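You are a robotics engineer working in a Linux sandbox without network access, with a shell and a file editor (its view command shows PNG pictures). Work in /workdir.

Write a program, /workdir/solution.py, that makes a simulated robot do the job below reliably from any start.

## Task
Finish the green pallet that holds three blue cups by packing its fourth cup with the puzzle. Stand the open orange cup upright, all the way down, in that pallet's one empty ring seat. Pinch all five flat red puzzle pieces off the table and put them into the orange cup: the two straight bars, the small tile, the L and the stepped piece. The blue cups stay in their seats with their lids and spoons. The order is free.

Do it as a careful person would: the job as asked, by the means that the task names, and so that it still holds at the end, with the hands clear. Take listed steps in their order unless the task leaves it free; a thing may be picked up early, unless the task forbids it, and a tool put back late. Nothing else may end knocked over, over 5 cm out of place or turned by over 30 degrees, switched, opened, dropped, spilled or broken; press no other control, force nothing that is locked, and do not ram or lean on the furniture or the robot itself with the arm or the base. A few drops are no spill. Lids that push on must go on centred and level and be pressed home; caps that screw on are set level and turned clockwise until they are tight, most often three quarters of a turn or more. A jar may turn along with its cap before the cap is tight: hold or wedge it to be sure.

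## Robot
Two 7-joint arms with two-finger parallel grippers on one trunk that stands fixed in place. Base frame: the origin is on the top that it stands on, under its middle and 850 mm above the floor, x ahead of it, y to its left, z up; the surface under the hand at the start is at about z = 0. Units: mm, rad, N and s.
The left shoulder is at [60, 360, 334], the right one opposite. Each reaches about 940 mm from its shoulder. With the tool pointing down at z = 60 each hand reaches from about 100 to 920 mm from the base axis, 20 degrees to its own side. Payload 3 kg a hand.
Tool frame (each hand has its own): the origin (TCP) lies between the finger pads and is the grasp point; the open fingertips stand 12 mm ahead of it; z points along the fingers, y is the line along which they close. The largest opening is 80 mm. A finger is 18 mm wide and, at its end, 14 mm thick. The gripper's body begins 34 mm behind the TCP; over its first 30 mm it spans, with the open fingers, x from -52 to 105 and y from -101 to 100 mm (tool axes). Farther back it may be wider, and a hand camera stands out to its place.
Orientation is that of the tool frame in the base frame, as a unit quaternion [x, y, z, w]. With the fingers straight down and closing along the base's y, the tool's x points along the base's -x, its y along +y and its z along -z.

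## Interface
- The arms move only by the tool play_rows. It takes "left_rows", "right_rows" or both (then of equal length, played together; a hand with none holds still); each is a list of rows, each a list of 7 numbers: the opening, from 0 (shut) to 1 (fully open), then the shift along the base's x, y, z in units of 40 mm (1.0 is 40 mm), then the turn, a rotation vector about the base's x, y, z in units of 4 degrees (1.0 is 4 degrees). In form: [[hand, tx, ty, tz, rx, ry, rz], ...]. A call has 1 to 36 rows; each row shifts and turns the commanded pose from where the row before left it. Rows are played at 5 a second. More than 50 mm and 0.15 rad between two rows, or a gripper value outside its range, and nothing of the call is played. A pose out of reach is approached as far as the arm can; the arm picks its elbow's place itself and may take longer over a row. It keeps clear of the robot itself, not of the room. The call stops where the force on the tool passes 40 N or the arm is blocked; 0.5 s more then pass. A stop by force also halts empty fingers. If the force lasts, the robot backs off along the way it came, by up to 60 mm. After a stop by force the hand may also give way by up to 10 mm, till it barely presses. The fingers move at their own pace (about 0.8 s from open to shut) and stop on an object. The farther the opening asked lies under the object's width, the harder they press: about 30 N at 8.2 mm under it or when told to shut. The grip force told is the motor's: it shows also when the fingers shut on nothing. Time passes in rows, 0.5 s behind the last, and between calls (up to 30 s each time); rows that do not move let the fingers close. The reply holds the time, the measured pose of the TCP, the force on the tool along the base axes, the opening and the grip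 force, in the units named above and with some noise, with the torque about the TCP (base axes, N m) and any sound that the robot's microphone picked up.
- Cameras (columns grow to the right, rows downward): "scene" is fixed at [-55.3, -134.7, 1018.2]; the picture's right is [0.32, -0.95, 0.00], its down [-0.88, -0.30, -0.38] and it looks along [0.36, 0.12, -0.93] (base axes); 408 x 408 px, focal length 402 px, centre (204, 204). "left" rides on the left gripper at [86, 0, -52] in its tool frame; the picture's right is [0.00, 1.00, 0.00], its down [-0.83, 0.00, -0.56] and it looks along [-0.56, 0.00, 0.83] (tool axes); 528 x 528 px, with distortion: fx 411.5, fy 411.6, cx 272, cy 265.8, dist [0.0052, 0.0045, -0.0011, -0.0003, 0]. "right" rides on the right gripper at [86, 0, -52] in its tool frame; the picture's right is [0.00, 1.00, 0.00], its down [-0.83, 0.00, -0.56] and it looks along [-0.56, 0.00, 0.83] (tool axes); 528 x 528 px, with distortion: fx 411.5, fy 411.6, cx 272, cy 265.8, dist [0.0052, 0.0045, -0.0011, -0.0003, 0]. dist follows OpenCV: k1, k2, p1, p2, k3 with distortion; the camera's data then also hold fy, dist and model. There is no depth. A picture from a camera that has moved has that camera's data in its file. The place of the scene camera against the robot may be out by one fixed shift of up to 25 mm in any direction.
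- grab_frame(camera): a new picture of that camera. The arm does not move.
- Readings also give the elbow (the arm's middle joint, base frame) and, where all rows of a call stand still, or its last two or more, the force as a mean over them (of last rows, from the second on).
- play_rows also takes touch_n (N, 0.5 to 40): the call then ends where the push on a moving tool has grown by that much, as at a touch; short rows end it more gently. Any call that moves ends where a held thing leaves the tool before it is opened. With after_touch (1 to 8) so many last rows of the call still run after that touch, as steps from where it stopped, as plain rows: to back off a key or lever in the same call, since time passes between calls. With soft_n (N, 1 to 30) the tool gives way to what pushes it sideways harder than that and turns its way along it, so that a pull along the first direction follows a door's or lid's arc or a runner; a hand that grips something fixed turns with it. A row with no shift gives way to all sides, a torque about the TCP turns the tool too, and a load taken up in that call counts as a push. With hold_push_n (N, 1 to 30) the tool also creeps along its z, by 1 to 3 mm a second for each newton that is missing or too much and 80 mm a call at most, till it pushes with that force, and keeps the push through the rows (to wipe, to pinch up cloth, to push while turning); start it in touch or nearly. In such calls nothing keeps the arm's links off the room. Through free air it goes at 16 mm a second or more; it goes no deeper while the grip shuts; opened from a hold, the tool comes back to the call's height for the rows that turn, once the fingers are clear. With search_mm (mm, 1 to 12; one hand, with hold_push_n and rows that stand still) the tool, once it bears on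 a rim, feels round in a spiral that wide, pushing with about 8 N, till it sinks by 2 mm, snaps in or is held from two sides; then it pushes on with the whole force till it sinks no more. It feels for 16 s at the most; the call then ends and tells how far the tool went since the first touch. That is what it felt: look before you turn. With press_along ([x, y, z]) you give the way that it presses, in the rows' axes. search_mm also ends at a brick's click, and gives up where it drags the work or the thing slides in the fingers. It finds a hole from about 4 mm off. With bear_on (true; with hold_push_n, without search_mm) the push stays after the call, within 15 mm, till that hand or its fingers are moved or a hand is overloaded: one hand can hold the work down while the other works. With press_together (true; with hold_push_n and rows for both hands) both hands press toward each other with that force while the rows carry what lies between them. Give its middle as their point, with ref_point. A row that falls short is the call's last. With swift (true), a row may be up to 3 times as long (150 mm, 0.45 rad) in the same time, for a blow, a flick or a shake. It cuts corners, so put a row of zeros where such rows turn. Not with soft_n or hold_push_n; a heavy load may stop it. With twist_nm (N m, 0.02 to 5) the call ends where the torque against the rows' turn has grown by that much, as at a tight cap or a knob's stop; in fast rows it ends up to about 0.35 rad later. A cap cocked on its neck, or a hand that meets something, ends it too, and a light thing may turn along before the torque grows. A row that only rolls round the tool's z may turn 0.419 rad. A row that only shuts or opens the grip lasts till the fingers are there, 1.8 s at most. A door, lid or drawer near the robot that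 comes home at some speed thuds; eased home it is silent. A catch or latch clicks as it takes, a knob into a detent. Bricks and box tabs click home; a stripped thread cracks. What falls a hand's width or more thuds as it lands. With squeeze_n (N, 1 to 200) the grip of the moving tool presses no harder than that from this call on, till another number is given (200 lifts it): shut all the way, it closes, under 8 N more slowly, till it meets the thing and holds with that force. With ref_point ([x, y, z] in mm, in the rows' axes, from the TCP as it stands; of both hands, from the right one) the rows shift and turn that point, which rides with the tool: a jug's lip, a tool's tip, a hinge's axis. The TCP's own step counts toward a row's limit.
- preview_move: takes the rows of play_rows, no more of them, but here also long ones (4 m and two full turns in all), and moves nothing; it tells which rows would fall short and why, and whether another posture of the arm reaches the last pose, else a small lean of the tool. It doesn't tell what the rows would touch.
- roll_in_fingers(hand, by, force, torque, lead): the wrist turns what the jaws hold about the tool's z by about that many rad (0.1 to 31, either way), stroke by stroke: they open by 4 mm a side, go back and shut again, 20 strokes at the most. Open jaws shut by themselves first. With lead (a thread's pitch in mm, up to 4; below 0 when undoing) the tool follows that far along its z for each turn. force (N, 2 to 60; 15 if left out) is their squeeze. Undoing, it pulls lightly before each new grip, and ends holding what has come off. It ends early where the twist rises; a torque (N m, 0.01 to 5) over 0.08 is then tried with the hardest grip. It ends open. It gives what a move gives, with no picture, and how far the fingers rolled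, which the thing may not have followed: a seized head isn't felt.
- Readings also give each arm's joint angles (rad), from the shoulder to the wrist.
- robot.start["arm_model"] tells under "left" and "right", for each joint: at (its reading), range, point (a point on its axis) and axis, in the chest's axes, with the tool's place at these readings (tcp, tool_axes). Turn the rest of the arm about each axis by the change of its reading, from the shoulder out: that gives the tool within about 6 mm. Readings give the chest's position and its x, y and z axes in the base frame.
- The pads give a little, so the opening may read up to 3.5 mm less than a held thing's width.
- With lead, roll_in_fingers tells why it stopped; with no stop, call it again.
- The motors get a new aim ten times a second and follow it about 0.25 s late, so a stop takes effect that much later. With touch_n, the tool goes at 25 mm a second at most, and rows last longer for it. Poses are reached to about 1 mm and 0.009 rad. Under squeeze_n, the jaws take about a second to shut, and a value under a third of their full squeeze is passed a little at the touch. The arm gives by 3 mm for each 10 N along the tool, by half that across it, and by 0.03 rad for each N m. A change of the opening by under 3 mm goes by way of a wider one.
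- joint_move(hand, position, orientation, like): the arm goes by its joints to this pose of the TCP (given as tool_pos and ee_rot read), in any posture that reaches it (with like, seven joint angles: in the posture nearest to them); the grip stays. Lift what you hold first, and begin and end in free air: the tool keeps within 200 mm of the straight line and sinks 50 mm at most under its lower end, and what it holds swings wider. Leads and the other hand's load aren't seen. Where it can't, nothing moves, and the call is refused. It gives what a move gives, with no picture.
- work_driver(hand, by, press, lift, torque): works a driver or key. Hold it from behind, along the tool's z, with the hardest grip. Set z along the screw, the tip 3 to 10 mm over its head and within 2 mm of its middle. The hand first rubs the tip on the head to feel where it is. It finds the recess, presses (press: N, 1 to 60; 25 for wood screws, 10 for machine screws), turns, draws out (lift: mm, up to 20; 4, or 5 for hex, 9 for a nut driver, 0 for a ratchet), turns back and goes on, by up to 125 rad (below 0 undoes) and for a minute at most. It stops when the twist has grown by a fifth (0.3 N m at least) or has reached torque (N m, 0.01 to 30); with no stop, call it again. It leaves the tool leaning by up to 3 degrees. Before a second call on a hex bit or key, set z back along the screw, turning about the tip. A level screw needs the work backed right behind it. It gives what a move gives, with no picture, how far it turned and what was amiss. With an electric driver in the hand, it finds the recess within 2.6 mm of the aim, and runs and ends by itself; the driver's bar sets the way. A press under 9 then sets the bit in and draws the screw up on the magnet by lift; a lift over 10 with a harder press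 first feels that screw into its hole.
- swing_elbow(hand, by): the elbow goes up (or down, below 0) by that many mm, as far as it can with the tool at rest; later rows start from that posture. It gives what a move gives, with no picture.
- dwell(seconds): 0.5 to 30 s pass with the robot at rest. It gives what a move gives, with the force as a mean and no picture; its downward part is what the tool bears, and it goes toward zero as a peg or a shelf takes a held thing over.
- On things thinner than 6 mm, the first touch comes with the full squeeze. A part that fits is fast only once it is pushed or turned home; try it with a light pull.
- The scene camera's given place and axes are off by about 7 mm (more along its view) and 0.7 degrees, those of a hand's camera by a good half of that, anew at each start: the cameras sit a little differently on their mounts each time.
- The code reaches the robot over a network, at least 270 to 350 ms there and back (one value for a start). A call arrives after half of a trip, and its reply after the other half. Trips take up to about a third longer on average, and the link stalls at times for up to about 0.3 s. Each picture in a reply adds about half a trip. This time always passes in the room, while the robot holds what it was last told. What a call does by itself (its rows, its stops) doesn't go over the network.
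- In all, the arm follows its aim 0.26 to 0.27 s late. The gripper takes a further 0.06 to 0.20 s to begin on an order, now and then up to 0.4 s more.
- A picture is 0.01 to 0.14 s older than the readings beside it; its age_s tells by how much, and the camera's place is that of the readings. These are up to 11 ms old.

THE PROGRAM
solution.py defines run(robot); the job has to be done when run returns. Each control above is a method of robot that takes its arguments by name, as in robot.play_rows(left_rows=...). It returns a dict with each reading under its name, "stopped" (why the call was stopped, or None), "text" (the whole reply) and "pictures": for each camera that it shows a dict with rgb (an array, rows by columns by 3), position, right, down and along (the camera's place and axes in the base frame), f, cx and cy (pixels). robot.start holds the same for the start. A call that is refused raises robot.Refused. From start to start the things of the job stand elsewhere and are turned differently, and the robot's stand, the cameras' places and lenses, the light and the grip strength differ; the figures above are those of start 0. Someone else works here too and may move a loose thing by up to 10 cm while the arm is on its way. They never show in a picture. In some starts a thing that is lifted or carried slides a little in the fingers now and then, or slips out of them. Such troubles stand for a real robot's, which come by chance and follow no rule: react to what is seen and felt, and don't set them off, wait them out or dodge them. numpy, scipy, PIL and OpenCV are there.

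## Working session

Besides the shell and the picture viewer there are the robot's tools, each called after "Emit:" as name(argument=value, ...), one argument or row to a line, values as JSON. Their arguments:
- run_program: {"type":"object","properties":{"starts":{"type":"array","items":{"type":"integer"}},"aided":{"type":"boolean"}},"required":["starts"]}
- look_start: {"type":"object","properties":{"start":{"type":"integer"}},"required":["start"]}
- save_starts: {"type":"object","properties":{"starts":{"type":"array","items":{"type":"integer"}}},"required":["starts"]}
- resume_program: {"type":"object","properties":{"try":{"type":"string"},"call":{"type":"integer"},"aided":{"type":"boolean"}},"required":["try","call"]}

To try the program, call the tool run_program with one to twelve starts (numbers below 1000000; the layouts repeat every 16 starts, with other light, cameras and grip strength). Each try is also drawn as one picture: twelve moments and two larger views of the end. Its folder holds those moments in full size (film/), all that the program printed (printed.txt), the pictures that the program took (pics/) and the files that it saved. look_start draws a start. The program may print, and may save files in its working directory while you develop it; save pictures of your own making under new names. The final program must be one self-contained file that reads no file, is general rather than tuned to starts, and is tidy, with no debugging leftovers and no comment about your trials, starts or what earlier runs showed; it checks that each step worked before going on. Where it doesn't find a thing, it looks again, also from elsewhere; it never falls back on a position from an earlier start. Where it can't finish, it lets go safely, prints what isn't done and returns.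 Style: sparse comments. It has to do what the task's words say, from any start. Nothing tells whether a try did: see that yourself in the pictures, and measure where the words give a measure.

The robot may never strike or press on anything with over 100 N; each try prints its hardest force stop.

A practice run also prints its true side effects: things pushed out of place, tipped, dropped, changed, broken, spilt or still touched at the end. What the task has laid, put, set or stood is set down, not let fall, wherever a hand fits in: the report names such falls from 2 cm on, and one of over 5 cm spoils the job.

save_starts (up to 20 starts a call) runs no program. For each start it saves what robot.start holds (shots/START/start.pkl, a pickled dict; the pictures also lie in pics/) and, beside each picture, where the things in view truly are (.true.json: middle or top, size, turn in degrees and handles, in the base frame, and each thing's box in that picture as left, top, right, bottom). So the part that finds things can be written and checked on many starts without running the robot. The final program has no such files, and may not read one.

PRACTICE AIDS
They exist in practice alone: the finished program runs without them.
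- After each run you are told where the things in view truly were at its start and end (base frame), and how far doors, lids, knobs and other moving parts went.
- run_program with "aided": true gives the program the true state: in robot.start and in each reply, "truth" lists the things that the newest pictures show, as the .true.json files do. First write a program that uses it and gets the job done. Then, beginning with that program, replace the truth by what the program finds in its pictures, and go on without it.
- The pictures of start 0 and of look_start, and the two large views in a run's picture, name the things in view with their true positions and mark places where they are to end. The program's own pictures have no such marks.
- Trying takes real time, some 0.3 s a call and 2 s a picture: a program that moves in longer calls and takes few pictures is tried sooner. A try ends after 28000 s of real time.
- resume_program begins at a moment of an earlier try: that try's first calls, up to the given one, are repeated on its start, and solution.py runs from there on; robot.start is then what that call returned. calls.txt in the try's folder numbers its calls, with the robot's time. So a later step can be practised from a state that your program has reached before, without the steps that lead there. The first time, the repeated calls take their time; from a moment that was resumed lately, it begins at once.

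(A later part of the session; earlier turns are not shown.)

```bash
cd /workdir && sed -n 960,1430p main.py
```

```text
        places = [(azimuth + 30, 60), (azimuth, 88)]
        if self.cup.tilt > 30:
            places += [(azimuth + 110, 62), (bearing(-self.cup.axes[:, 2]), 48)]
        elif self.cup.tilt > 0:
            places += [(azimuth - 50, 52), (azimuth + 100, 56)]
        cup = self.find_cup([self.look_from(target, 360, *place) for place in places], target, 150)
        if cup is None:
            raise Setback("the cup is not where it was")
        self.cup = cup

    def rim_pinch(self, cup, direction, side, slant):
        """The pose that pinches the wall this far round from the loop, leaning as the wall does and slanted along it."""
        depth = PINCH_DEPTH - abs(slant) / 6
        radius = (RIM_INNER + RIM_OUTER) / 2 - 0.5 - CUP_TAPER * depth
        lean = np.degrees(np.arctan(CUP_TAPER))
        turn = Rotation.from_euler("ZXY", [direction + 90 * side, lean * side, slant], degrees=True).as_matrix()
        return self.arm.pose_at(cup.at(radius * heading(direction) + (CUP_HEIGHT - depth) * UP), cup.axes @ turn @ DOWN)

    def waist_grip(self, cup, side, slant):
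        """The pose that takes a fallen cup round its sleeve, from above."""
        across = unit(np.cross(UP, cup.axes[:, 2]))
        along = Rotation.from_rotvec((90 + slant) * across, degrees=True).apply(cup.axes[:, 2])
        axes = np.column_stack([side * np.cross(across, along), side * across, along])
        return self.arm.pose_at(cup.at(WAIST_LEVEL * UP) - 8 * along, axes)

    def awkwardness(self, pose, gap, prisms):
        room = clearance(to_base(pose, hand_points(gap)), prisms)
        strain = max(self.arm.strain(pose), self.arm.strain(shifted(pose, 70 * UP)))
        return max(0, 18 - room) + 100 * (room < 2) + 10 * strain

    def rim_holds(self, foot):
        """The ways to stand the cup on this point."""
        cup, prisms = self.cup, self.obstacles(without=self.cup)
        picks = []
        for grip in itertools.product(range(60, 301, 15), (1, -1), (0, 15, 25, 35, -15, -25, -35) if cup.tilt > 15 else [0]):
            direction, side, slant = grip
            pick = self.rim_pinch(cup, *grip)
            hides_sleeve = abs(wrap(direction - 80 * side)) < 50 or slant > 0
            cost = 5 * hides_sleeve + (slant / 14) ** 2 + (pick[4] / 35) ** 2 + (pick[5] / 20) ** 2 + self.bad_luck(pick)
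            if frame(pick)[2, 2] < -0.4:
                picks += [(cost + gap_cost + self.awkwardness(pick, gap, prisms), grip, gap)
                          for gap, gap_cost in ((32, 0), (18, 8))]
        goals = [Cup.standing(foot, loop) for loop in range(0, 360, 15)]
        tall = self.obstacles(without=cup, above=POST_TOP + 1)
        crowding = [max(0, 14 - clearance(goal.at(CUP_POINTS + 25 * UP), tall)) for goal in goals]
        holds = []
        for cost, grip, gap in sorted(picks)[:30]:
            pick = self.rim_pinch(cup, *grip)
            puts = [self.rim_pinch(goal, *grip) for goal in goals]
            costs = [cost + extra + self.awkwardness(put, 18, prisms) + abs(pick[3] - put[3]) / 60
                     for put, extra in zip(puts, crowding)]
            holds += [Hold(costs[i], pick, shifted(pick, 30 * cup.axes[:, 2]), puts[i], goals[i], gap, WALL)
                      for i in np.argsort(costs)[:2]]
        return holds

    def waist_holds(self, spot):
        """The ways to lay a fallen cup on this point so that its rim can be pinched."""
        cup, prisms = self.cup, self.obstacles(without=self.cup)
        waist = cup.at(WAIST_LEVEL * UP)
        lying = cup.moved(spot - waist, (LYING_TILT - cup.tilt) * unit(np.cross(UP, cup.axes[:, 2])), waist)
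        lying = lying.moved(-lying.at(CUP_POINTS)[:, 2].min() * UP)
        holds = []
        for side, slant, angle in itertools.product((1, -1), (0, -10, -20, -30, 10), range(0, 360, 20)):
            goal = lying.moved(0, angle * UP, spot)
            pick, put = self.waist_grip(cup, side, slant), self.waist_grip(goal, side, slant)
            then = self.arm.pose_at(goal.rim, frame(np.array([0, 0, 0, bearing(goal.axes[:, 2]), 48, 0])))
            cost = sum(self.awkwardness(pose, FULL_GAP, prisms) for pose in (pick, put, then))
            cost += 30 + (slant / 14) ** 2 + (pick[4] / 25) ** 2 + abs(pick[3] - put[3]) / 60 + self.bad_luck(pick)
            if clearance(to_tool(pick, cup.at(CUP_POINTS)), HAND_PRISMS) > 2:
                holds.append(Hold(cost, pick, shifted(pick, -35 * frame(pick)[:, 2]), put, goal, FULL_GAP, WAIST))
        return holds

    def bad_luck(self, pose):
        return 6 * sum(apart(pose, old) < 12 and np.abs(pose[3:] - old[3:]).max() < 12 for old in self.failed_pinches)

    def carry_path(self, hold, load):
        """A low way for the cup that crosses the pallet only at its free corner."""
        arm, prisms = self.arm, self.obstacles(without=self.cup)
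        outward = unit(np.r_[self.seat[:2] - self.loaded_pallet[0, :2], 0]) * (apart(hold.put, self.seat) < 60)
        points = np.vstack([hand_points(hold.width), load])
        for level, out in ((POST_TOP + 13, 90), (POST_TOP + 13, 140), (110, 90), (170, 0)):
            start, end = (shifted(pose, max(30, level - to_base(pose, load)[:, 2].min()) * UP)
                          for pose in (hold.pick, hold.put))
            corner = shifted(end, out * outward)
            path = [start, *(arm.raised(pose, 0) for pose in between(start, corner, 25, 12)), *between(corner, end, 25, 12)]
            if all(clearance(to_base(pose, points), prisms) > 8 for pose in path):
                break
        return path

    def hover_over_cup(self, holds):
        """Go to the best hold that the arm can carry through. Returns it as corrected by a last look."""
        arm = self.arm
        for hold in sorted((hold for hold in holds if hold.cost < 100), key=lambda hold: hold.cost)[:60]:
            arm.aim_gap = hold.gap
            way, carry = self.route(hold.hover), self.carry_path(hold, to_tool(hold.pick, self.cup.at(CUP_POINTS)))
            if arm.reaches(way + [hold.entry, hold.pick] + carry + [hold.put]):
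                break
        else:
            raise Setback("no way to carry the cup was found")
        arm.move(*way)
        view = arm.look()
        if self.cup.tilt > 0:
            seen = fit_held_cup(view, hold.pick, self.cup)
            if seen and np.linalg.norm(seen.rim - self.cup.rim) > 10:
                raise Setback("the cup has rolled away")
            return hold
        score, rim = fit_rim([view], self.cup.rim, 12)
        if score < 0.3:
            raise Setback("the cup is not where it was")
        offset = rim - self.cup.rim
        self.cup = self.cup.moved(offset)
        return hold._replace(pick=shifted(hold.pick, offset), entry=shifted(hold.entry, offset))

    def grip_cup(self, hold):
        arm = self.arm
        if not arm.feel(hold.entry, hold.pick, force=2.0):
            arm.set_gap(0)
            if arm.holds() and abs(arm.gap - hold.width) < 7:
                return
            arm.set_gap(hold.gap)
        self.failed_pinches.append(hold.pick)
        arm.play(arm.steps([hold.entry, hold.hover], 15, 8))
        raise Setback("the cup did not come between the fingers")

    def lower_cup(self, hold):
        """Lower the cup onto its goal, allowing for how it hangs, and let go once it is borne."""
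        arm, put, goal = self.arm, hold.put, hold.goal
        for _ in range(3):
            now, view = arm.measured(), arm.look()
            if not arm.holds():
                raise Setback("the cup has slipped out")
            seen = fit_held_cup(view, now, goal.carried(put, now))
            held = seen.carried(now, put) if seen else goal
            level = Rotation.align_vectors([goal.axes[:, 2]], [held.axes[:, 2]])[0].as_matrix()
            aim = arm.pose_at(goal.foot + level @ (put[:3] - held.foot), level @ frame(put))
            aim[3] = wrap(aim[3], put[3])
            above = np.r_[aim[:2], max(arm.pose[2], aim[2] + 32), aim[3:]]
            arm.move(above, step=10)
            touched = arm.feel(shifted(aim, -(9 + goal.tilt / 5) * UP), force=2.5, creep=38 + goal.tilt / 5, creep_step=1.5)
            if touched and arm.holds() and arm.pose[2] - aim[2] < 8 + goal.tilt / 5:
                arm.set_gap(hold.width + 14)
                arm.move(shifted(arm.pose, 70 * UP), step=15)
                return
            arm.move(np.r_[arm.pose[:2], above[2], arm.pose[3:]], step=15)
        raise Setback("the cup did not go all the way down")

    def move_cup(self, holds):
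        arm = self.arm
        hold = self.hover_over_cup(holds)
        load = to_tool(hold.pick, self.cup.at(CUP_POINTS))
        path = self.carry_path(hold, load)
        self.grip_cup(hold)
        self.cup = None
        try:
            arm.move(path[0], step=15)
            arm.move(*path[1:], step=25)
            self.lower_cup(hold)
        except Setback:
            if arm.holds():
                self.put_back(hold.pick, hold.width + 14, load)
                arm.play(arm.steps([shifted(arm.pose, (stop - hold.pick)[:3]) for stop in (hold.entry, hold.hover)], 15, 8))
            raise
        self.cup = hold.goal

    def room_on_table(self, points, without):
        """How far these points are from everything but the bare table."""
        prisms = self.obstacles(without)
        return side_distances(points, prisms[prisms[:, 6] != 0]).min(axis=1)

    def free_spot(self):
        """A clear place on the table, near the cup and in easy reach."""
        spots = np.array([self.arm.shoulder * [1, 1, 0] + radius * heading(azimuth)
                          for radius in range(320, 521, 20) for azimuth in range(-10, 66, 4)])
        detour = np.abs(np.linalg.norm(spots - self.cup.foot, axis=1) - 60)
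        return spots[np.argmax(np.minimum(self.room_on_table(spots, self.cup), 85) - 0.1 * detour)]

    def seat_cup(self):
        if self.cup.foot[2] > SEAT_FLOOR - 6 and apart(self.cup.foot, self.seat) < 12 and self.check_seated():
            return
        for _ in range(2):
            if not self.cup.on_its_foot:
                self.look_for_cup()
            if not self.cup.on_its_foot:
                spot = self.free_spot()
                self.move_cup(self.rim_holds(spot) + (self.waist_holds(spot) if self.cup.tilt > 20 else []))
        self.measure_seat()
        self.look_for_cup()
        if not self.cup.on_its_foot:
            raise Setback("the cup does not stand on the table")
        self.move_cup(self.rim_holds(self.seat))
        if not self.check_seated():
            raise Setback("the cup does not stand right in its seat")

    def check_seated(self):
        target = self.seat + (CUP_HEIGHT + 2) * UP
        views = [self.look_from(target, 230, self.arm.azimuth(target) + yaw, 62) for yaw in (-35, 55)]
        score, rim = fit_rim(views, target, 12, free_height=True)
        self.seated = score > 0.3 and apart(rim, target) < 12 and abs(rim[2] - target[2]) < 3
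        if self.seated:
            self.cup = Cup.standing(rim - CUP_HEIGHT * UP, bearing(self.cup.axes[:, 0]))
        return self.seated

    # -- the pieces

    def pinch_options(self, piece):
        """(cost, grip, yaw, pitch, roll, gap) of the ways to pinch a piece, whatever is round it."""
        for grip, flip, skew, pitch, roll, (room, room_cost) in itertools.product(
                piece.shape.grips, (90, -90), (0, 10, -10, 20, -20, 30, -30), (0, 9, -9, 18, -16, 27, -25, 35, 42, 48),
                (0, 4, -4), ((7, 0), (3.5, 3))):
            _, _, direction, width, cost = grip
            if abs(skew) > (30 if width < 20 else 20 if width < 40 else 10) or (roll and width > 35):
                continue
            yaw = piece.yaw + direction + flip + skew
            easy = self.arm.easy_yaw(np.array(piece[1:4]) + 207 * np.sin(np.radians(pitch)) * heading(yaw))
            yaw = wrap(yaw, easy)
            gap = width / np.cos(np.radians(skew)) + 18 * np.tan(np.radians(abs(skew))) + 2 * room
            cost += room_cost + abs(skew) / 8 + (skew / 14) ** 2 + abs(pitch) / 14 + (pitch / 22) ** 2 + abs(roll) * 1.2
            yield cost + abs(yaw - easy) / 90, grip, yaw, pitch, roll, gap

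    def plan_pinches(self, piece):
        """Yield the pinches that fit, the best first."""
        arm, own = self.arm, piece_prisms(piece)
        prisms = self.obstacles(without=piece, above=piece.z + 3.5)
        ready = []
        for number, (cost, grip, yaw, pitch, roll, gap) in enumerate(sorted(self.pinch_options(piece))):
            while ready and ready[0][0] <= cost:
                yield heapq.heappop(ready)[2]
            spot = np.r_[turned(grip[:2], piece.yaw) + (piece.x, piece.y), piece.z]
            pose = pose_with([-9 * np.sin(np.radians(pitch)), 0, 9.5], spot, yaw, pitch, roll)
            fingers = finger_points(gap)
            pose[2] += piece.z - to_base(pose, fingers)[:, 2].min()
            hover = shifted(pose, -52 * frame(pose)[:, 2] + 12 * np.sin(np.radians(pitch)) * UP)
            strain = max(arm.strain(pose), arm.strain(hover))
            if strain > 1.4:
                continue
            fit = clearance(to_base(pose, fingers), own)
            points = hand_points(gap)
            room = min(clearance(to_base(pose, points), prisms), to_base(pose, HAND_BODY)[:, 2].min() - piece.z)
            if fit < 2 or room < 2:
                continue
            way_out = [(pose + hover) / 2, hover] + [arm.raised(hover, height) for height in (100, 160, 220)]
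            room = min(room, *(clearance(to_base(stop, points), prisms) for stop in way_out))
            if room >= 2:
                cost += max(0, 12 - room) ** 2 / 5 + max(0, 4 - fit) + 6 * strain + self.bad_luck(pose)
                heapq.heappush(ready, (cost, number, Pinch(pose, hover, gap, grip[3], piece)))
        yield from (entry[2] for entry in sorted(ready))

    def choose_pinch(self, piece, near):
        refused = []
        for pinch in self.plan_pinches(piece):
            if any(np.abs(pinch.pose[3:] - old[3:]).max() < 6 and apart(pinch.pose, old) < 6 for old in refused):
                continue
            self.arm.aim_gap = pinch.gap
            way = [pinch.hover] if near and np.abs(pinch.hover - self.arm.pose).max() < 12 else self.route(pinch.hover)
            if self.arm.reaches(way + [pinch.pose]):
                return pinch, way
            refused.append(pinch.pose)
            if len(refused) == 40:
                break
        raise Setback(f"the hand cannot get at the {piece.shape.name}")

    def hover_over_piece(self, index):
        for attempt in range(4):
            piece = self.pieces[index]
            pinch, way = self.choose_pinch(piece, attempt > 0)
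            self.arm.move(*way)
            view = self.arm.look()
            blot_out([view], "red", self.cup.at(circle(RIM_OUTER, CUP_HEIGHT)))
            score, seen = fit_piece([view], np.array([piece.x, piece.y, piece.z + THICKNESS / 2]), reach=25)
            if score < 0.6:
                raise Setback(f"the {piece.shape.name} is not where it was")
            self.pieces[index] = seen
            if np.linalg.norm(piece_corners(seen)[:, None] - piece_corners(piece), axis=2).min(axis=1).max() < 4:
                offset = np.array([seen.x - piece.x, seen.y - piece.y, 0])
                return pinch._replace(pose=shifted(pinch.pose, offset), hover=shifted(pinch.hover, offset),
                                      piece=piece._replace(x=seen.x, y=seen.y))
        raise Setback(f"the {piece.shape.name} does not stay in its place")

    def pick_piece(self, pinch):
        """Returns the pose at which the piece was taken."""
        arm = self.arm
        touched = arm.feel(shifted(pinch.pose, 8 * UP), shifted(pinch.pose, 3.5 * UP), creep=3)
        if not touched:
            depth = 1.5 if pinch.piece.z == 0 else -3.5
            touched = arm.feel(shifted(arm.pose, (pinch.pose[2] + depth - arm.measured()[2]) * UP), creep=9)
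        if arm.pose[2] > pinch.pose[2] + 3.5:
            raise Setback("the fingers touched something above the piece's foot")
        arm.set_gap(0, rise=1.0 if touched else 0.0)
        if abs(arm.gap + 1 - pinch.width) > 4:
            arm.set_gap(pinch.gap)
            raise Setback("the piece is not squarely between the fingers")
        taken = arm.pose
        arm.move(shifted(taken, 8 * UP), pinch.hover, step=15)
        return taken

    def held_piece(self, view, piece, taken):
        """The corners, in the tool's frame, of the piece that this view shows between the fingers."""
        middle = np.array([piece.x, piece.y, piece.z + THICKNESS / 2])
        score, _, (x, y, yaw) = locate([view.carried(self.arm.measured(), taken)], "red", [piece.shape.pattern],
                                       middle, 16, int(piece.yaw) + np.arange(-36, 37, 6))
        return to_tool(taken, piece_corners(piece._replace(x=x, y=y, yaw=yaw))) if score > 0.25 else None

    def release_point(self, load, gap, margin):
        """The point of the tool to bring to the middle of the rim, so that the open fingers are deepest in the cup."""
        points = np.vstack([load, finger_points(gap)])
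        is_load = np.arange(len(points)) < len(load)
        line = np.arange(-30, 30.1, 0.75)
        middles = np.array(list(itertools.product(line, line)))
        radii = np.linalg.norm(points[:, None, :2] - middles, axis=2) + 1.5 * is_load[:, None]
        for depth in range(20, -18, -1):
            below = points[:, 2] + depth
            room = (RIM_INNER - CUP_TAPER * np.maximum(below, 0)[:, None] - radii)[is_load | (below > -4)].min(axis=0)
            if room.max() > margin:
                break
        return np.r_[middles[np.argmax(room)], -depth]

    def release_yaw(self, point, gap):
        arm, rim, prisms = self.arm, self.cup.rim, self.obstacles(without=self.cup)
        easy = arm.easy_yaw(rim)
        now = easy + arm.pose[3] - arm.easy_yaw(arm.pose)
        return min(easy + np.arange(-110, 111, 10), key=lambda yaw: abs(yaw - now) / 40 + max(
            0, 14 - clearance(to_base(pose_with(point, rim, yaw), hand_points(gap)), prisms)))

    def put_in_cup(self, pinch, taken):
        arm, rim = self.arm, self.cup.rim
        load = to_tool(taken, piece_corners(pinch.piece))
        gap = max(arm.gap, pinch.width) + 4
        point = self.release_point(load, gap, 4.5)
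        yaw = self.release_yaw(point, gap)
        above = pose_with(point * [1, 1, 0], rim + 62 * UP, yaw)
        arm.move(*self.route(above, load), step=35)
        for margin in (4.5, 7.0, 12.0):
            view = arm.look()
            score, rim = fit_rim([view], rim, 6)
            if score < 0.25:
                self.seated = False
                raise Setback("the cup is not where it was")
            seen = self.held_piece(view, pinch.piece, taken)
            pose = pose_with(self.release_point(load if seen is None else seen, gap, margin), rim, yaw)
            touched = arm.feel(np.r_[pose[:2], rim[2] + 40, pose[3:]], pose, force=2.5)
            if not arm.holds():
                raise Setback("the piece slipped out over the cup")
            if not touched:
                break
            arm.move(np.r_[arm.pose[:2], above[2:]], step=15)
        else:
            raise Setback("the piece does not pass the cup's rim")
        arm.set_gap(gap)
        arm.move(np.r_[arm.pose[:2], above[2:]], step=15)
        if self.held_piece(arm.look(), pinch.piece, taken) is not None:
            arm.set_gap(gap + 15)
        self.packed += 1

    def pack_piece(self):
        pinch = self.hover_over_piece(-1)
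        try:
            self.put_in_cup(pinch, self.pick_piece(pinch))
        except Setback:
            self.failed_pinches.append(pinch.pose)
            if self.arm.holds():
                self.put_back(pinch.pose, pinch.gap, to_tool(pinch.pose, piece_corners(pinch.piece)))
            self.arm.withdraw()
            raise

    def red_patch(self, piece):
        """Points on the top of all that is red about a piece."""
        top = np.array([piece.x, piece.y, piece.z + THICKNESS])
        views = [self.look_from(top, 350, self.arm.azimuth(top) + yaw, elevation)
                 for yaw, elevation in ((-30, 64), (15, 88), (60, 64))]
        blot_out(views, "red", self.cup.at(circle(RIM_OUTER, CUP_HEIGHT)))
        rows, columns = np.nonzero(cv2.erode(chart(views, "red", top, 40, 1.0), np.ones((3, 3))) > 0.3)
        return top + np.c_[columns - 40, rows - 40, np.zeros(len(rows))]

    def drag_options(self, piece, patch):
        """(cost, pose, shift) of the ways to press on an end of a patch and draw it toward the bare table."""
        tips = [(pitch, x) for pitch in (0, 8, -8, 15, -15) for x in (0, 6, -6)] + [(28, -8), (-25, 8), (42, -8)]
        for direction in range(0, 360, 20):
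            along, shift = patch @ heading(direction), 60 * heading(direction)
            spot = patch[along > along.max() - 9].mean(axis=0)
            room = self.room_on_table(spot + np.outer([0.3, 0.6, 1], shift), piece)
            crowding = np.maximum([20, 35, 70] - room, 0).sum() / 4
            for turn, (pitch, x) in itertools.product(range(-120, 121, 15), tips):
                pose = pose_with([x, 0, 12], spot, self.arm.easy_yaw(spot) + turn, pitch)
                yield crowding + abs(pitch) / 8 + abs(x) / 3 + abs(turn) / 90 + self.bad_luck(pose), pose, shift

    def drag_piece(self, piece):
        """Draw a piece that cannot be pinched out into the open, with the shut fingertips."""
        arm, patch = self.arm, self.red_patch(piece)
        if len(patch) < 30 or piece.z > 45:
            raise Setback("no piece to draw out is in sight")
        prisms, points = self.obstacles(without=piece, above=piece.z + THICKNESS + 1), hand_points(0)
        arm.aim_gap = 0
        for _, pose, shift in sorted(self.drag_options(piece, patch), key=lambda option: option[0]):
            hover, end = shifted(pose, -52 * frame(pose)[:, 2] + 8 * UP), shifted(pose, shift)
            stops = [pose, hover, arm.raised(hover, 160), (pose + end) / 2, end]
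            if all(arm.strain(stop) < 1.2 and clearance(to_base(stop, points), prisms) > 2 for stop in stops):
                if arm.reaches(self.route(hover) + [pose, end]):
                    break
        else:
            raise Setback("the fingertips cannot get at the piece")
        self.failed_pinches.append(pose)
        arm.move(*self.route(hover))
        if arm.feel(shifted(pose, 8 * UP), shifted(pose, -4 * UP), creep=12):
            arm.play(arm.steps([shifted(arm.pose, shift)], 4, 8), hold_push_n=5, press_along=[0, 0, -1])
        arm.withdraw()

    def pack_pieces(self):
        """Pack the pieces that are known, those that lie most freely first."""
        self.pieces.sort(key=lambda piece: clearance(piece_corners(piece), self.obstacles(without=piece, above=1), 150))
        while self.pieces and self.seated:
            piece = self.pieces[-1]
            tries = sum(apart(piece[1:], spot) < 20 for spot in self.trouble_spots)
            self.trouble_spots.append(piece[1:3])
            try:
                if tries and tries % 2 == 0:
                    self.drag_piece(piece)
                else:
                    self.pack_piece()
                    self.trouble_spots.pop()
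            except Setback as setback:
                print("Setback:", setback)
            self.pieces.pop()

    # -- the whole

    def put_back(self, pose, gap, load):
        """Set what the hand holds down where it was taken."""
        arm = self.arm
        arm.play(arm.steps(self.route(shifted(pose, 45 * UP), load), 25, 8))
        if arm.holds():
            arm.feel(shifted(arm.pose, (pose[2] - 3 - arm.pose[2]) * UP), force=2.5, creep=24, creep_step=1.2)
        arm.set_gap(gap)

    def park_left_arm(self):
        left = Arm(self.robot, "left")
        left.play(left.steps([shifted(left.pose, 60 * UP), np.array([260.0, 380, 560, 0, 0, 0])], 45, 8))

    def work(self):
        self.park_left_arm()
        wide, idle = False, 0
        while idle < PATIENCE:
            self.survey(wide)
            if self.seated and not self.pieces and (self.packed >= PIECE_COUNT or wide) and self.check_seated():
                break
            packed = self.packed
            wide = self.cup is None or self.seat is None or self.packed + len(self.pieces) < PIECE_COUNT
            try:
                if not self.seated and self.cup and self.seat is not None:
                    self.seat_cup()
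                self.pack_pieces()
            except (Setback, self.robot.Refused) as setback:
                print("Setback:", setback)
            idle = 0 if packed < self.packed <= PIECE_COUNT else idle + 1
        self.arm.play(self.arm.steps([self.arm.raised(self.arm.pose, 330)], 45, 8))

    def report(self):
        if not self.seated:
            print("Not done: the orange cup does not stand in its seat.")
        if self.packed < PIECE_COUNT:
            print(f"Not done: only {self.packed} of {PIECE_COUNT} red pieces were seen going into the cup.")
        elif self.seated:
            print("Done: the cup is seated and holds the five red pieces.")


def run(robot):
    job = Job(robot)
    job.work()
    job.report()
```

```bash
cd /workdir && cat dev.py dev_drop.py tmp/cfg.py mk.sh lg.sh lq.sh tl.py ed.py
```

```text
# ======================= development wrapper (never in the final file)
import time as _time, traceback as _tb
np.set_printoptions(precision=2, suppress=True, linewidth=200)
_T0 = _time.time()
_N = [0, 0.0]
def LOG(*a):
    with open('log.txt', 'a') as f:
        print('[%3d %5.0fs %4.0fr]' % (_N[0], _N[1], _time.time() - _T0), *a, file=f)
def _short(v):
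    if isinstance(v, Piece): return 'Piece(%s %.1f %.1f %.1f yaw %.1f)' % (v.shape.name, v.x, v.y, v.z, v.yaw)
    if isinstance(v, Cup): return 'Cup(%s axis %s loop %s tilt %.1f)' % (v.foot.round(1), v.axes[:, 2], v.axes[:, 0], v.tilt)
    if isinstance(v, Pinch): return 'Pinch(%s gap %.1f w %.1f)' % (v.pose, v.gap, v.width)
    if isinstance(v, Hold): return 'Hold(%.0f %s -> %s gap %.0f w %.0f)' % (v.cost, v.pick.round(), v.put.round(), v.gap, v.width)
    if isinstance(v, (View, Job, Arm)): return ''
    if isinstance(v, (float, np.floating)): return '%.2f' % v
    if isinstance(v, np.ndarray): return str(v) if v.size < 13 else 'arr%s' % (v.shape,)
    if isinstance(v, (list, tuple)): return '(' + ', '.join(_short(x) for x in list(v)[:8]) + ')'
    return str(v)[:80]
def _trace(owner, name, args=False):
    f = owner[name] if isinstance(owner, dict) else getattr(owner, name)
    def g(*a, **k):
        t = _time.process_time()
        if not isinstance(owner, dict): LOG('>>', name)
        try:
            r = f(*a, **k)
        except Setback as e:
            LOG('!!', name, e); raise
        LOG('  ', name, _short([x for x in a if isinstance(x, str)]), '->', _short(r), 'cpu %.1f' % (_time.process_time() - t))
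        return r
    if isinstance(owner, dict): owner[name] = g
    else: setattr(owner, name, g)
for _n in 'locate fit_mount flat_things fit_piece fit_rim find_standing_cup fit_held_cup find_fallen_cup orange_spots'.split():
    if _n in globals(): _trace(globals(), _n)
for _n in 'survey measure_seat hover_over_cup seat_cup check_seated choose_pinch pick_piece release_point held_piece put_in_cup put_back lower_cup move_cup grip_cup free_spot red_patch drag_piece'.split():
    if hasattr(Job, _n): _trace(Job, _n)
class _Robot:
    def __init__(s, r):
        s._r = r; s.start = r.start; s.Refused = r.Refused
    def __getattr__(s, name):
        f = getattr(s._r, name)
        def g(**k):
            r = f(**k); _N[0] += 1; _N[1] = r.get('time_s', _N[1])
            if name == 'play_rows':
                h = 'right' if 'right_rows' in k else 'left'
                a = Rotation.from_matrix(Rotation.from_quat(r[h + '_ee_rot']).as_matrix() @ DOWN).as_euler('ZYX', degrees=True)
                heard = [l for l in r['text'].split('\n') if 'heard' in l]
                LOG('play', h[0], len(k[h + '_rows']), {x: y for x, y in k.items() if 'rows' not in x} or '', np.array(r[h + '_tool_pos']), a.round(1), 'F', r[h + '_contact_force'], 'gap', r[h + '_finger_gap'], 'q', np.array(r[h + '_joint angles']), ('STOP ' + str(r['stopped'])[:150]) if r['stopped'] else '', *heard)
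            elif name == 'preview_move':
                LOG('preview', r['text'][:200])
            elif name == 'grab_frame':
                LOG('grab', k['camera'])
            else:
                LOG(name, r['text'][:300])
            return r
        return g
_run = run
def run(robot):
    try:
        _run(_Robot(robot))
    except Exception:
        LOG(_tb.format_exc()); print(_tb.format_exc()[-600:])
    LOG('END cpu', _time.process_time())


# ---- harness: lets things fall on purpose (development only)
import os as _os, re as _re
_S = int(_re.search(r'start(\d+)', _os.getcwd()).group(1))
_rng = np.random.default_rng(_S + 7)
_state = {'cup': CUP_DROPS, 'piece': PIECE_DROPS}
_move = Arm.move
def _drop_move(self, *way, step=45.0):
    kind = {25: 'cup', 35: 'piece'}.get(step)
    if kind and self.holds() and _state[kind] > 0:
        _state[kind] -= 1
        poses = self.steps(way, step, 8)
        back = _rng.uniform(*(CUP_BACK if kind == 'cup' else PIECE_BACK))
        k = int(np.argmin([abs(apart(p, poses[-1]) - back) for p in poses]))
        tail = (poses[k + 1:] + [poses[-1]] * 5)[:5]
        poses = poses[max(0, k - 30):k + 1] + tail
        if k > 30: self.play(self.steps(way, step, 8)[:k - 30])
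        rows = self.rows(poses)
        for r in rows[max(0, len(rows) - 7):-1]: r[0] = (self.gap + 14) / 80
        LOG('DROP', kind, 'back', back, poses[-6])
        self.reply = self.robot.play_rows(right_rows=rows); self.pose = self.measured()
        self.play([self.pose] * 4)
        raise Setback('dropped on purpose')
    return _move(self, *way, step=step)
Arm.move = _drop_move

import os as _os, re as _re
_S = int(_re.search(r'start(\d+)', _os.getcwd()).group(1))
if _S < 300:
    CUP_DROPS=0; PIECE_DROPS=5; CUP_BACK=(0,110); PIECE_BACK=(45,90)
else:
    CUP_DROPS=2; PIECE_DROPS=0; CUP_BACK=(15,110); PIECE_BACK=(45,90)
    def _end(self): raise RuntimeError('cup test over')
    _pp = Job.pack_pieces
    Job.pack_pieces = lambda self: _end(self) if self.seated else None
#!/bin/bash
cat "$@" > /workdir/solution.py
#!/bin/bash
# compact log view: lg.sh run from to
sed -E 's/ q \[[^]]*\]//; s/\{.touch_n.: ([0-9.]+)\}/T\1/; s/\{.squeeze_n.: [0-9.]+\}/SQ/; s/ +/ /g; s/ cpu 0\.[0-9]//; s/\(right hand\): //; s/the force on the tool changed by as much.*/touch/' runs/$1/log.txt | grep -v -e '>> ' -e 'locate (red' | awk -v a=$2 -v b=$3 '{n=$0; sub(/^\[ */,"",n); n=n+0; if(n>=a&&n<=b)print}' | cut -c1-${4:-190}
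#!/bin/bash
./lg.sh $1 $2 $3 ${4:-170} | grep -v -e "grab" -e "locate" -e flat_things -e "fit_rim () -> (0.[01]" -e "fit_rim () -> (-0" -e "cup () -> None" -e orange_spots -e "release_point" | awk '!(/play r/ && /gap (79|80)/ && !/STOP/)' | sed -E 's/^\[ *([0-9]+) [0-9]+s [0-9]+r\]/\1/; s/ cpu [0-9.]+//; s/ F \[[^]]*\]//'
import re,glob,cv2,numpy as np,time
exec(open('/workdir/main.py').read())
from geo import load
np.set_printoptions(precision=2,suppress=True,linewidth=200)
def run_views(run):
    """{call: (file, view, pose)} with the logged mount"""
    L=open(f'/workdir/runs/{run}/log.txt').read().split('\n')
    m=[l for l in L if 'fit_mount' in l]
    mount=np.array(re.search(r'-> \[([^\]]*)\]',m[0]).group(1).split(),float) if m else np.zeros(6)
    fs=[f for f in sorted(glob.glob(f'/workdir/runs/{run}/pics/*right.png')) if '/000_' not in f]
    out={};i=0;gap=80;pose=None
    for l in L:
        if 'play r' in l:
            gap=float(re.search(r'gap ([\d.\-]+)',l).group(1))
            g=re.findall(r'\[([-\d. ]+)\]',l); pose=np.array(g[0].split()+g[1].split(),float)
        if 'grab right' in l:
            out[int(l[1:4])]=(fs[i],gap,mount,pose); i+=1
    return out,L
def view(e): return View(load(e[0]),e[1],e[2])
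s=open('/workdir/main.py').read()
def rep(a,b,n=1):
    global s
    assert s.count(a)>=1,(a,s.count(a))
    s=s.replace(a,b) if n==0 else s.replace(a,b,n)
def cut(a,b,new):
    global s
    i=s.index(a); j=s.index(b,i); s=s[:i]+new+s[j:]
def save():
    open('/workdir/main.py','w').write(s); compile(s,'main.py','exec')
```

```bash
cd /workdir && grep -n -e "!!" -e DROP -e "survey" runs/019_start205/log.txt | cut -c1-170 | head -70; ls runs/019_start205 runs/019_start205/film
```

```text
2:[  1     4s    3r] >> survey
57:[ 26    50s  141r]    survey () -> None cpu 19.1
122:[ 57   141s  247r] DROP piece back 70.76501583919041 [396.62  31.83 171.87 121.14   0.01   0.01]
125:[ 59   149s  254r] !! put_in_cup dropped on purpose
144:[ 68   170s  278r] DROP piece back 58.274529633540496 [410.11  26.76 175.46  70.29   0.     0.01]
147:[ 70   179s  287r] !! put_in_cup dropped on purpose
165:[ 78   196s  304r] DROP piece back 66.70320234229602 [421.98  35.13 173.3   61.17   0.01   0.  ]
168:[ 80   205s  314r] !! put_in_cup dropped on purpose
186:[ 88   222s  333r] DROP piece back 80.38886748961463 [394.15  -2.05 168.99  99.     3.62   0.01]
189:[ 90   230s  340r] !! put_in_cup dropped on purpose
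207:[ 98   252s  359r] DROP piece back 52.80086977535973 [408.86  30.17 177.    35.45  -0.    -0.01]
210:[100   262s  369r] !! put_in_cup dropped on purpose
212:[101   264s  370r] >> survey
247:[123   298s  417r]    survey () -> None cpu 7.7
281:[136   334s  462r] !! choose_pinch the hand cannot get at the stepped piece
282:[136   334s  462r] >> survey
346:[185   436s  604r]    survey () -> None cpu 13.4
386:[201   485s  660r] >> survey
452:[250   580s  791r]    survey () -> None cpu 13.4
454:[250   580s  810r] !! choose_pinch the hand cannot get at the stepped piece
455:[250   580s  810r] >> survey
518:[298   691s  943r]    survey () -> None cpu 12.7
536:[311   733s  976r] >> survey
600:[358   826s 1080r]    survey () -> None cpu 13.0
635:[372   867s 1131r] !! choose_pinch the hand cannot get at the stepped piece
636:[372   867s 1131r] >> survey
705:[424   974s 1251r]    survey () -> None cpu 12.6
715:[430   996s 1282r] !! drag_piece the fingertips cannot get at the piece
716:[430   996s 1282r] >> survey
781:[478  1100s 1393r]    survey () -> None cpu 13.3
783:[478  1100s 1398r] !! choose_pinch the hand cannot get at the stepped piece
784:[478  1100s 1398r] >> survey
845:[524  1210s 1516r]    survey () -> None cpu 12.4
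855:[530  1231s 1541r] !! drag_piece the fingertips cannot get at the piece
856:[530  1231s 1541r] >> survey
922:[581  1339s 1650r]    survey () -> None cpu 12.3
924:[581  1339s 1656r] !! choose_pinch the hand cannot get at the stepped piece
925:[581  1339s 1656r] >> survey
989:[628  1448s 1780r]    survey () -> None cpu 14.4
999:[634  1472s 1808r] !! drag_piece the fingertips cannot get at the piece
1000:[634  1472s 1808r] >> survey
1064:[683  1579s 1917r]    survey () -> None cpu 13.2
1066:[683  1579s 1922r] !! choose_pinch the hand cannot get at the stepped piece
1067:[683  1579s 1922r] >> survey
1136:[733  1693s 2051r]    survey () -> None cpu 19.3
1146:[739  1721s 2083r] !! drag_piece the fingertips cannot get at the piece
1147:[739  1721s 2083r] >> survey
1213:[788  1829s 2195r]    survey () -> None cpu 13.4
1215:[788  1829s 2201r] !! choose_pinch the hand cannot get at the stepped piece
1216:[788  1829s 2201r] >> survey
1283:[836  1940s 2335r]    survey () -> None cpu 13.5
1293:[842  1962s 2364r] !! drag_piece the fingertips cannot get at the piece
1294:[842  1962s 2364r] >> survey
1357:[890  2066s 2485r]    survey () -> None cpu 12.6
1359:[890  2066s 2490r] !! choose_pinch the hand cannot get at the stepped piece
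runs/019_start205:
calls.txt
film
film.png
log.txt
pics
printed.txt
solution.py

runs/019_start205/film:
00_0s.png
01_51s.png
02_121s.png
03_178s.png
04_292s.png
05_475s.png
06_744s.png
07_974s.png
08_1205s.png
09_1408s.png
10_1743s.png
11_2082s.png
```

```bash
cd /workdir && grep -n -e "ended early" runs/019_start202/log.txt | cut -c1-120 | head -30; cat runs/019_start202/printed.txt | head -50
```

```text
279:[136   342s  465r] !! put_in_cup a move ended early (None)
368:[195   482s  640r] !! put_in_cup a move ended early (None)
411:[216   534s  698r] !! put_in_cup a move ended early (None)
500:[275   677s  861r] !! put_in_cup a move ended early (None)
630:[361   889s 1075r] !! put_in_cup a move ended early (None)
655:[374   921s 1114r] !! put_in_cup a move ended early (None)
766:[449  1093s 1297r] !! put_in_cup a move ended early (None)
791:[462  1126s 1328r] !! put_in_cup a move ended early (None)
816:[475  1162s 1359r] !! put_in_cup a move ended early (None)
919:[546  1330s 1523r] !! put_in_cup a move ended early (None)
1041:[630  1528s 1707r] !! put_in_cup a move ended early (None)
1171:[697  1696s 1881r] !! put_in_cup a move ended early (None)
1274:[768  1867s 2048r] !! put_in_cup a move ended early (None)
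1299:[781  1901s 2080r] !! put_in_cup a move ended early (None)
1324:[794  1941s 2119r] !! put_in_cup a move ended early (None)
1510:[904  2203s 2408r] !! put_in_cup a move ended early (None)
1535:[917  2236s 2446r] !! put_in_cup a move ended early (None)
1746:[1030  2494s 2705r] !! put_in_cup a move ended early (None)
1879:[1106  2666s 2873r] !! put_in_cup a move ended early (None)
1933:[1138  2742s 2950r] !! put_in_cup a move ended early (None)
Setback: dropped on purpose
Setback: dropped on purpose
Setback: dropped on purpose
Setback: the bar is not where it was
Setback: dropped on purpose
Setback: dropped on purpose
Setback: the fingers touched something above the piece's foot
Setback: a move ended early (None)
Setback: a move ended early (None)
Setback: the fingers touched something above the piece's foot
Setback: the stepped piece is not where it was
Setback: a move ended early (None)
Setback: a move ended early (None)
Setback: the fingers touched something above the piece's foot
Setback: a move ended early (None)
Setback: a move ended early (None)
Setback: the stepped piece is not where it was
Setback: a move ended early (None)
Setback: a move ended early (None)
Setback: a move ended early (None)
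Setback: a move ended early (None)
Setback: a move ended early (None)
Setback: the fingers touched something above the piece's foot
Setback: the hand cannot get at the stepped piece
Setback: the fingers touched something above the piece's foot
Setback: a move ended early (None)
Setback: a move ended early (None)
Setback: a move ended early (None)
Setback: a move ended early (None)
Setback: the fingers touched something above the piece's foot
Setback: the fingers touched something above the piece's foot
Setback: a move ended early (None)
Setback: a move ended early (None)
Setback: the fingers touched something above the piece's foot
Setback: the fingers touched something above the piece's foot
Setback: a move ended early (None)
Setback: a move ended early (None)
Setback: a move ended early (None)
Done: the cup is seated and holds the five red pieces.
```

```bash
cd /workdir && sed -n '258,284p;355,370p' runs/019_start202/log.txt | cut -c1-260; grep -n "^13[0-6]\b" runs/019_start202/calls.txt | cut -c1-400
```

```text
[126   322s  444r] play r 17 {'touch_n': 3.0} [449.1  33.5  23.7] [54.3 -9.3 -0.3] F [-0.1, -0.2, 1.6] gap 31.9 q [ 2.67 -1.34 -1.94  2.14 -1.69  1.02  0.73] STOP stopped in row 12 (right hand): the force on the tool changed by as much as was asked; the comman
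[126   322s  444r] !! pick_piece the fingers touched something above the piece's foot
[127   324s  445r] play r 4  [444.1  27.4  78.4] [54.2 -9.   0. ] F [-0.6, -0.7, 0.0] gap 31.9 q [ 2.61 -1.27 -1.83  2.2  -1.58  1.07  0.71] 
[127   324s  445r] >> choose_pinch
[128   324s  446r] preview every row is in reach
[128   324s  446r]    choose_pinch () -> (Pinch([401.76  53.54  14.02  49.98 -16.     0.  ] gap 48.0 w 34.0), ([443.88  26.82 100.    54.28  -9.18  -0.14], [418.21  34.69 100.    52.13 -12.59  -0.07], [392.55  42.56 100.    49.98 -16.     0.  ], [392.55  42.56
[129   326s  448r] play r 5  [393.6  45.3  60.4] [ 49.8 -15.7   0.2] F [0.0, -0.3, -0.2] gap 48.1 q [ 2.64 -1.27 -1.88  2.31 -1.8   0.98  1.01] 
[130   326s  450r] grab right
[130   326s  451r]    locate (red) -> (0.87, 1, [400.97  53.4  320.43]) cpu 1.3
[130   326s  451r]    fit_piece () -> (0.87, Piece(tile 401.0 53.4 0.0 yaw 320.4)) cpu 1.3
[130   326s  451r] >> pick_piece
[131   333s  455r] play r 17 {'touch_n': 3.0} [401.   53.2  17.5] [ 49.9 -15.7   0.2] F [-1.0, -0.1, -1.0] gap 48.1 q [ 2.71 -1.33 -1.97  2.23 -1.88  0.95  1.02] 
[132   334s  456r] play r 3 {'touch_n': 3.0} [401.   53.2  15.6] [ 49.9 -15.7   0.2] F [-0.2, 0.4, 0.6] gap 48.1 q [ 2.71 -1.33 -1.97  2.23 -1.88  0.95  1.02] 
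[133   336s  458r] play r 3 {'squeeze_n': 25.0} [401.   53.1  15.6] [ 49.9 -15.7   0.2] F [0.5, 0.3, -0.2] gap 32.3 q [ 2.71 -1.33 -1.97  2.23 -1.88  0.95  1.02] 
[134   338s  460r] play r 5  [391.6  41.1  61. ] [ 49.9 -16.1   0.1] F [-0.1, 0.4, 0.4] gap 32.3 q [ 2.62 -1.26 -1.88  2.33 -1.81  0.97  1.02] 
[134   338s  460r]    pick_piece () -> [400.96  53.17  15.57  49.91 -15.75   0.15] cpu 0.0
[134   338s  460r] >> put_in_cup
[134   338s  460r] >> release_point
[134   338s  460r]    release_point () -> [ 3.  0. 16.] cpu 0.3
[135   341s  463r] play r 11  [442.7 114.8 181.3] [46.8 -2.8  0.1] F [-0.7, 0.0, -0.4] gap 32.5 q [ 2.85 -1.36 -1.58  1.92 -1.41  1.46  0.81] 
[136   342s  464r] play r 3  [442.5 114.7 181.3] [46.8 -2.8  0.1] F [-1.0, 0.0, -0.3] gap 32.5 q [ 2.85 -1.36 -1.58  1.92 -1.41  1.46  0.81] 
[136   342s  465r] !! put_in_cup a move ended early (None)
[136   342s  465r] >> put_back
[137   345s  468r] play r 10  [401.9  54.1  59. ] [ 49.8 -15.8  -0.1] F [0.4, 0.0, -0.1] gap 32.5 q [ 2.61 -1.45 -1.82  2.28 -1.88  1.14  0.96] 
[138   352s  474r] play r 29 {'touch_n': 2.5} [402.6  52.8  15.4] [ 49.7 -15.8   0. ] F [1.0, -0.2, -0.5] gap 32.5 q [ 2.64 -1.49 -1.91  2.24 -1.96  1.09  0.98] STOP stopped in row 28 (right hand): the force on the tool changed by as much as was asked; the com
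[139   353s  476r] play r 3 {'squeeze_n': 25.0} [402.6  52.8  15.4] [ 49.7 -15.8   0. ] F [-0.8, -0.3, -0.2] gap 48.4 q [ 2.64 -1.49 -1.91  2.24 -1.96  1.09  0.98] 
[139   353s  476r]    put_back () -> None cpu 0.0
[189   466s  628r]    locate (red) -> (0.92, 0, [441.76  -8.44 338.13]) cpu 1.4
[189   466s  628r]    fit_piece () -> (0.92, Piece(bar 441.8 -8.4 0.0 yaw 338.1)) cpu 1.4
[189   466s  628r] >> pick_piece
[190   472s  631r] play r 17 {'touch_n': 3.0} [451.4 -14.2  18.2] [158.2 -25.    0. ] F [0.1, -0.1, -0.2] gap 24.2 q [ 2.65 -1.23 -2.04  2.04 -0.93  0.97 -1.62] 
[191   474s  632r] play r 3 {'touch_n': 3.0} [451.4 -14.5  16.8] [158.2 -25.    0. ] F [1.0, -0.3, -0.6] gap 24.2 q [ 2.65 -1.24 -2.04  2.04 -0.93  0.97 -1.62] 
[192   475s  634r] play r 3 {'squeeze_n': 25.0} [451.4 -14.5  16.8] [158.2 -25.    0. ] F [0.1, -0.1, 0.5] gap 16.3 q [ 2.65 -1.24 -2.04  2.04 -0.93  0.97 -1.62] 
[193   477s  635r] play r 5  [473.5 -20.7  56.1] [158.3 -24.9   0.1] F [0.8, 0.6, -0.3] gap 16.3 q [ 2.61 -1.2  -1.97  2.01 -0.87  1.05 -1.66] 
[193   477s  635r]    pick_piece () -> [451.44 -13.99  16.57 158.18 -25.03   0.01] cpu 0.0
[193   477s  635r] >> put_in_cup
[193   477s  635r] >> release_point
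[193   477s  636r]    release_point () -> [ -1.5   0.  -16. ] cpu 0.1
[194   481s  639r] play r 13  [457.2 106.6 183.3] [165.2  -3.   -0.2] F [-0.1, 0.9, 0.3] gap 16.3 q [ 2.86 -1.33 -1.6   1.85 -1.29  1.46 -1.33] 
[195   482s  640r] play r 3  [457.2 106.4 183.3] [165.1  -3.1  -0.2] F [0.2, 0.6, -0.4] gap 16.3 q [ 2.85 -1.33 -1.6   1.85 -1.29  1.46 -1.33] 
[195   482s  640r] !! put_in_cup a move ended early (None)
[195   482s  640r] >> put_back
[196   485s  643r] play r 12  [451.  -14.7  58.4] [158.4 -25.1   0.1] F [0.6, -0.4, -1.1] gap 16.3 q [ 2.52 -1.47 -1.82  2.04 -1.13  1.24 -1.5 ] 
130:130 326.8 s grab_frame
131:131 332.7 s play_rows
132:132 334.1 s play_rows
133:133 335.8 s play_rows
134:134 337.7 s play_rows
135:135 340.7 s play_rows
136:136 342.2 s play_rows
```

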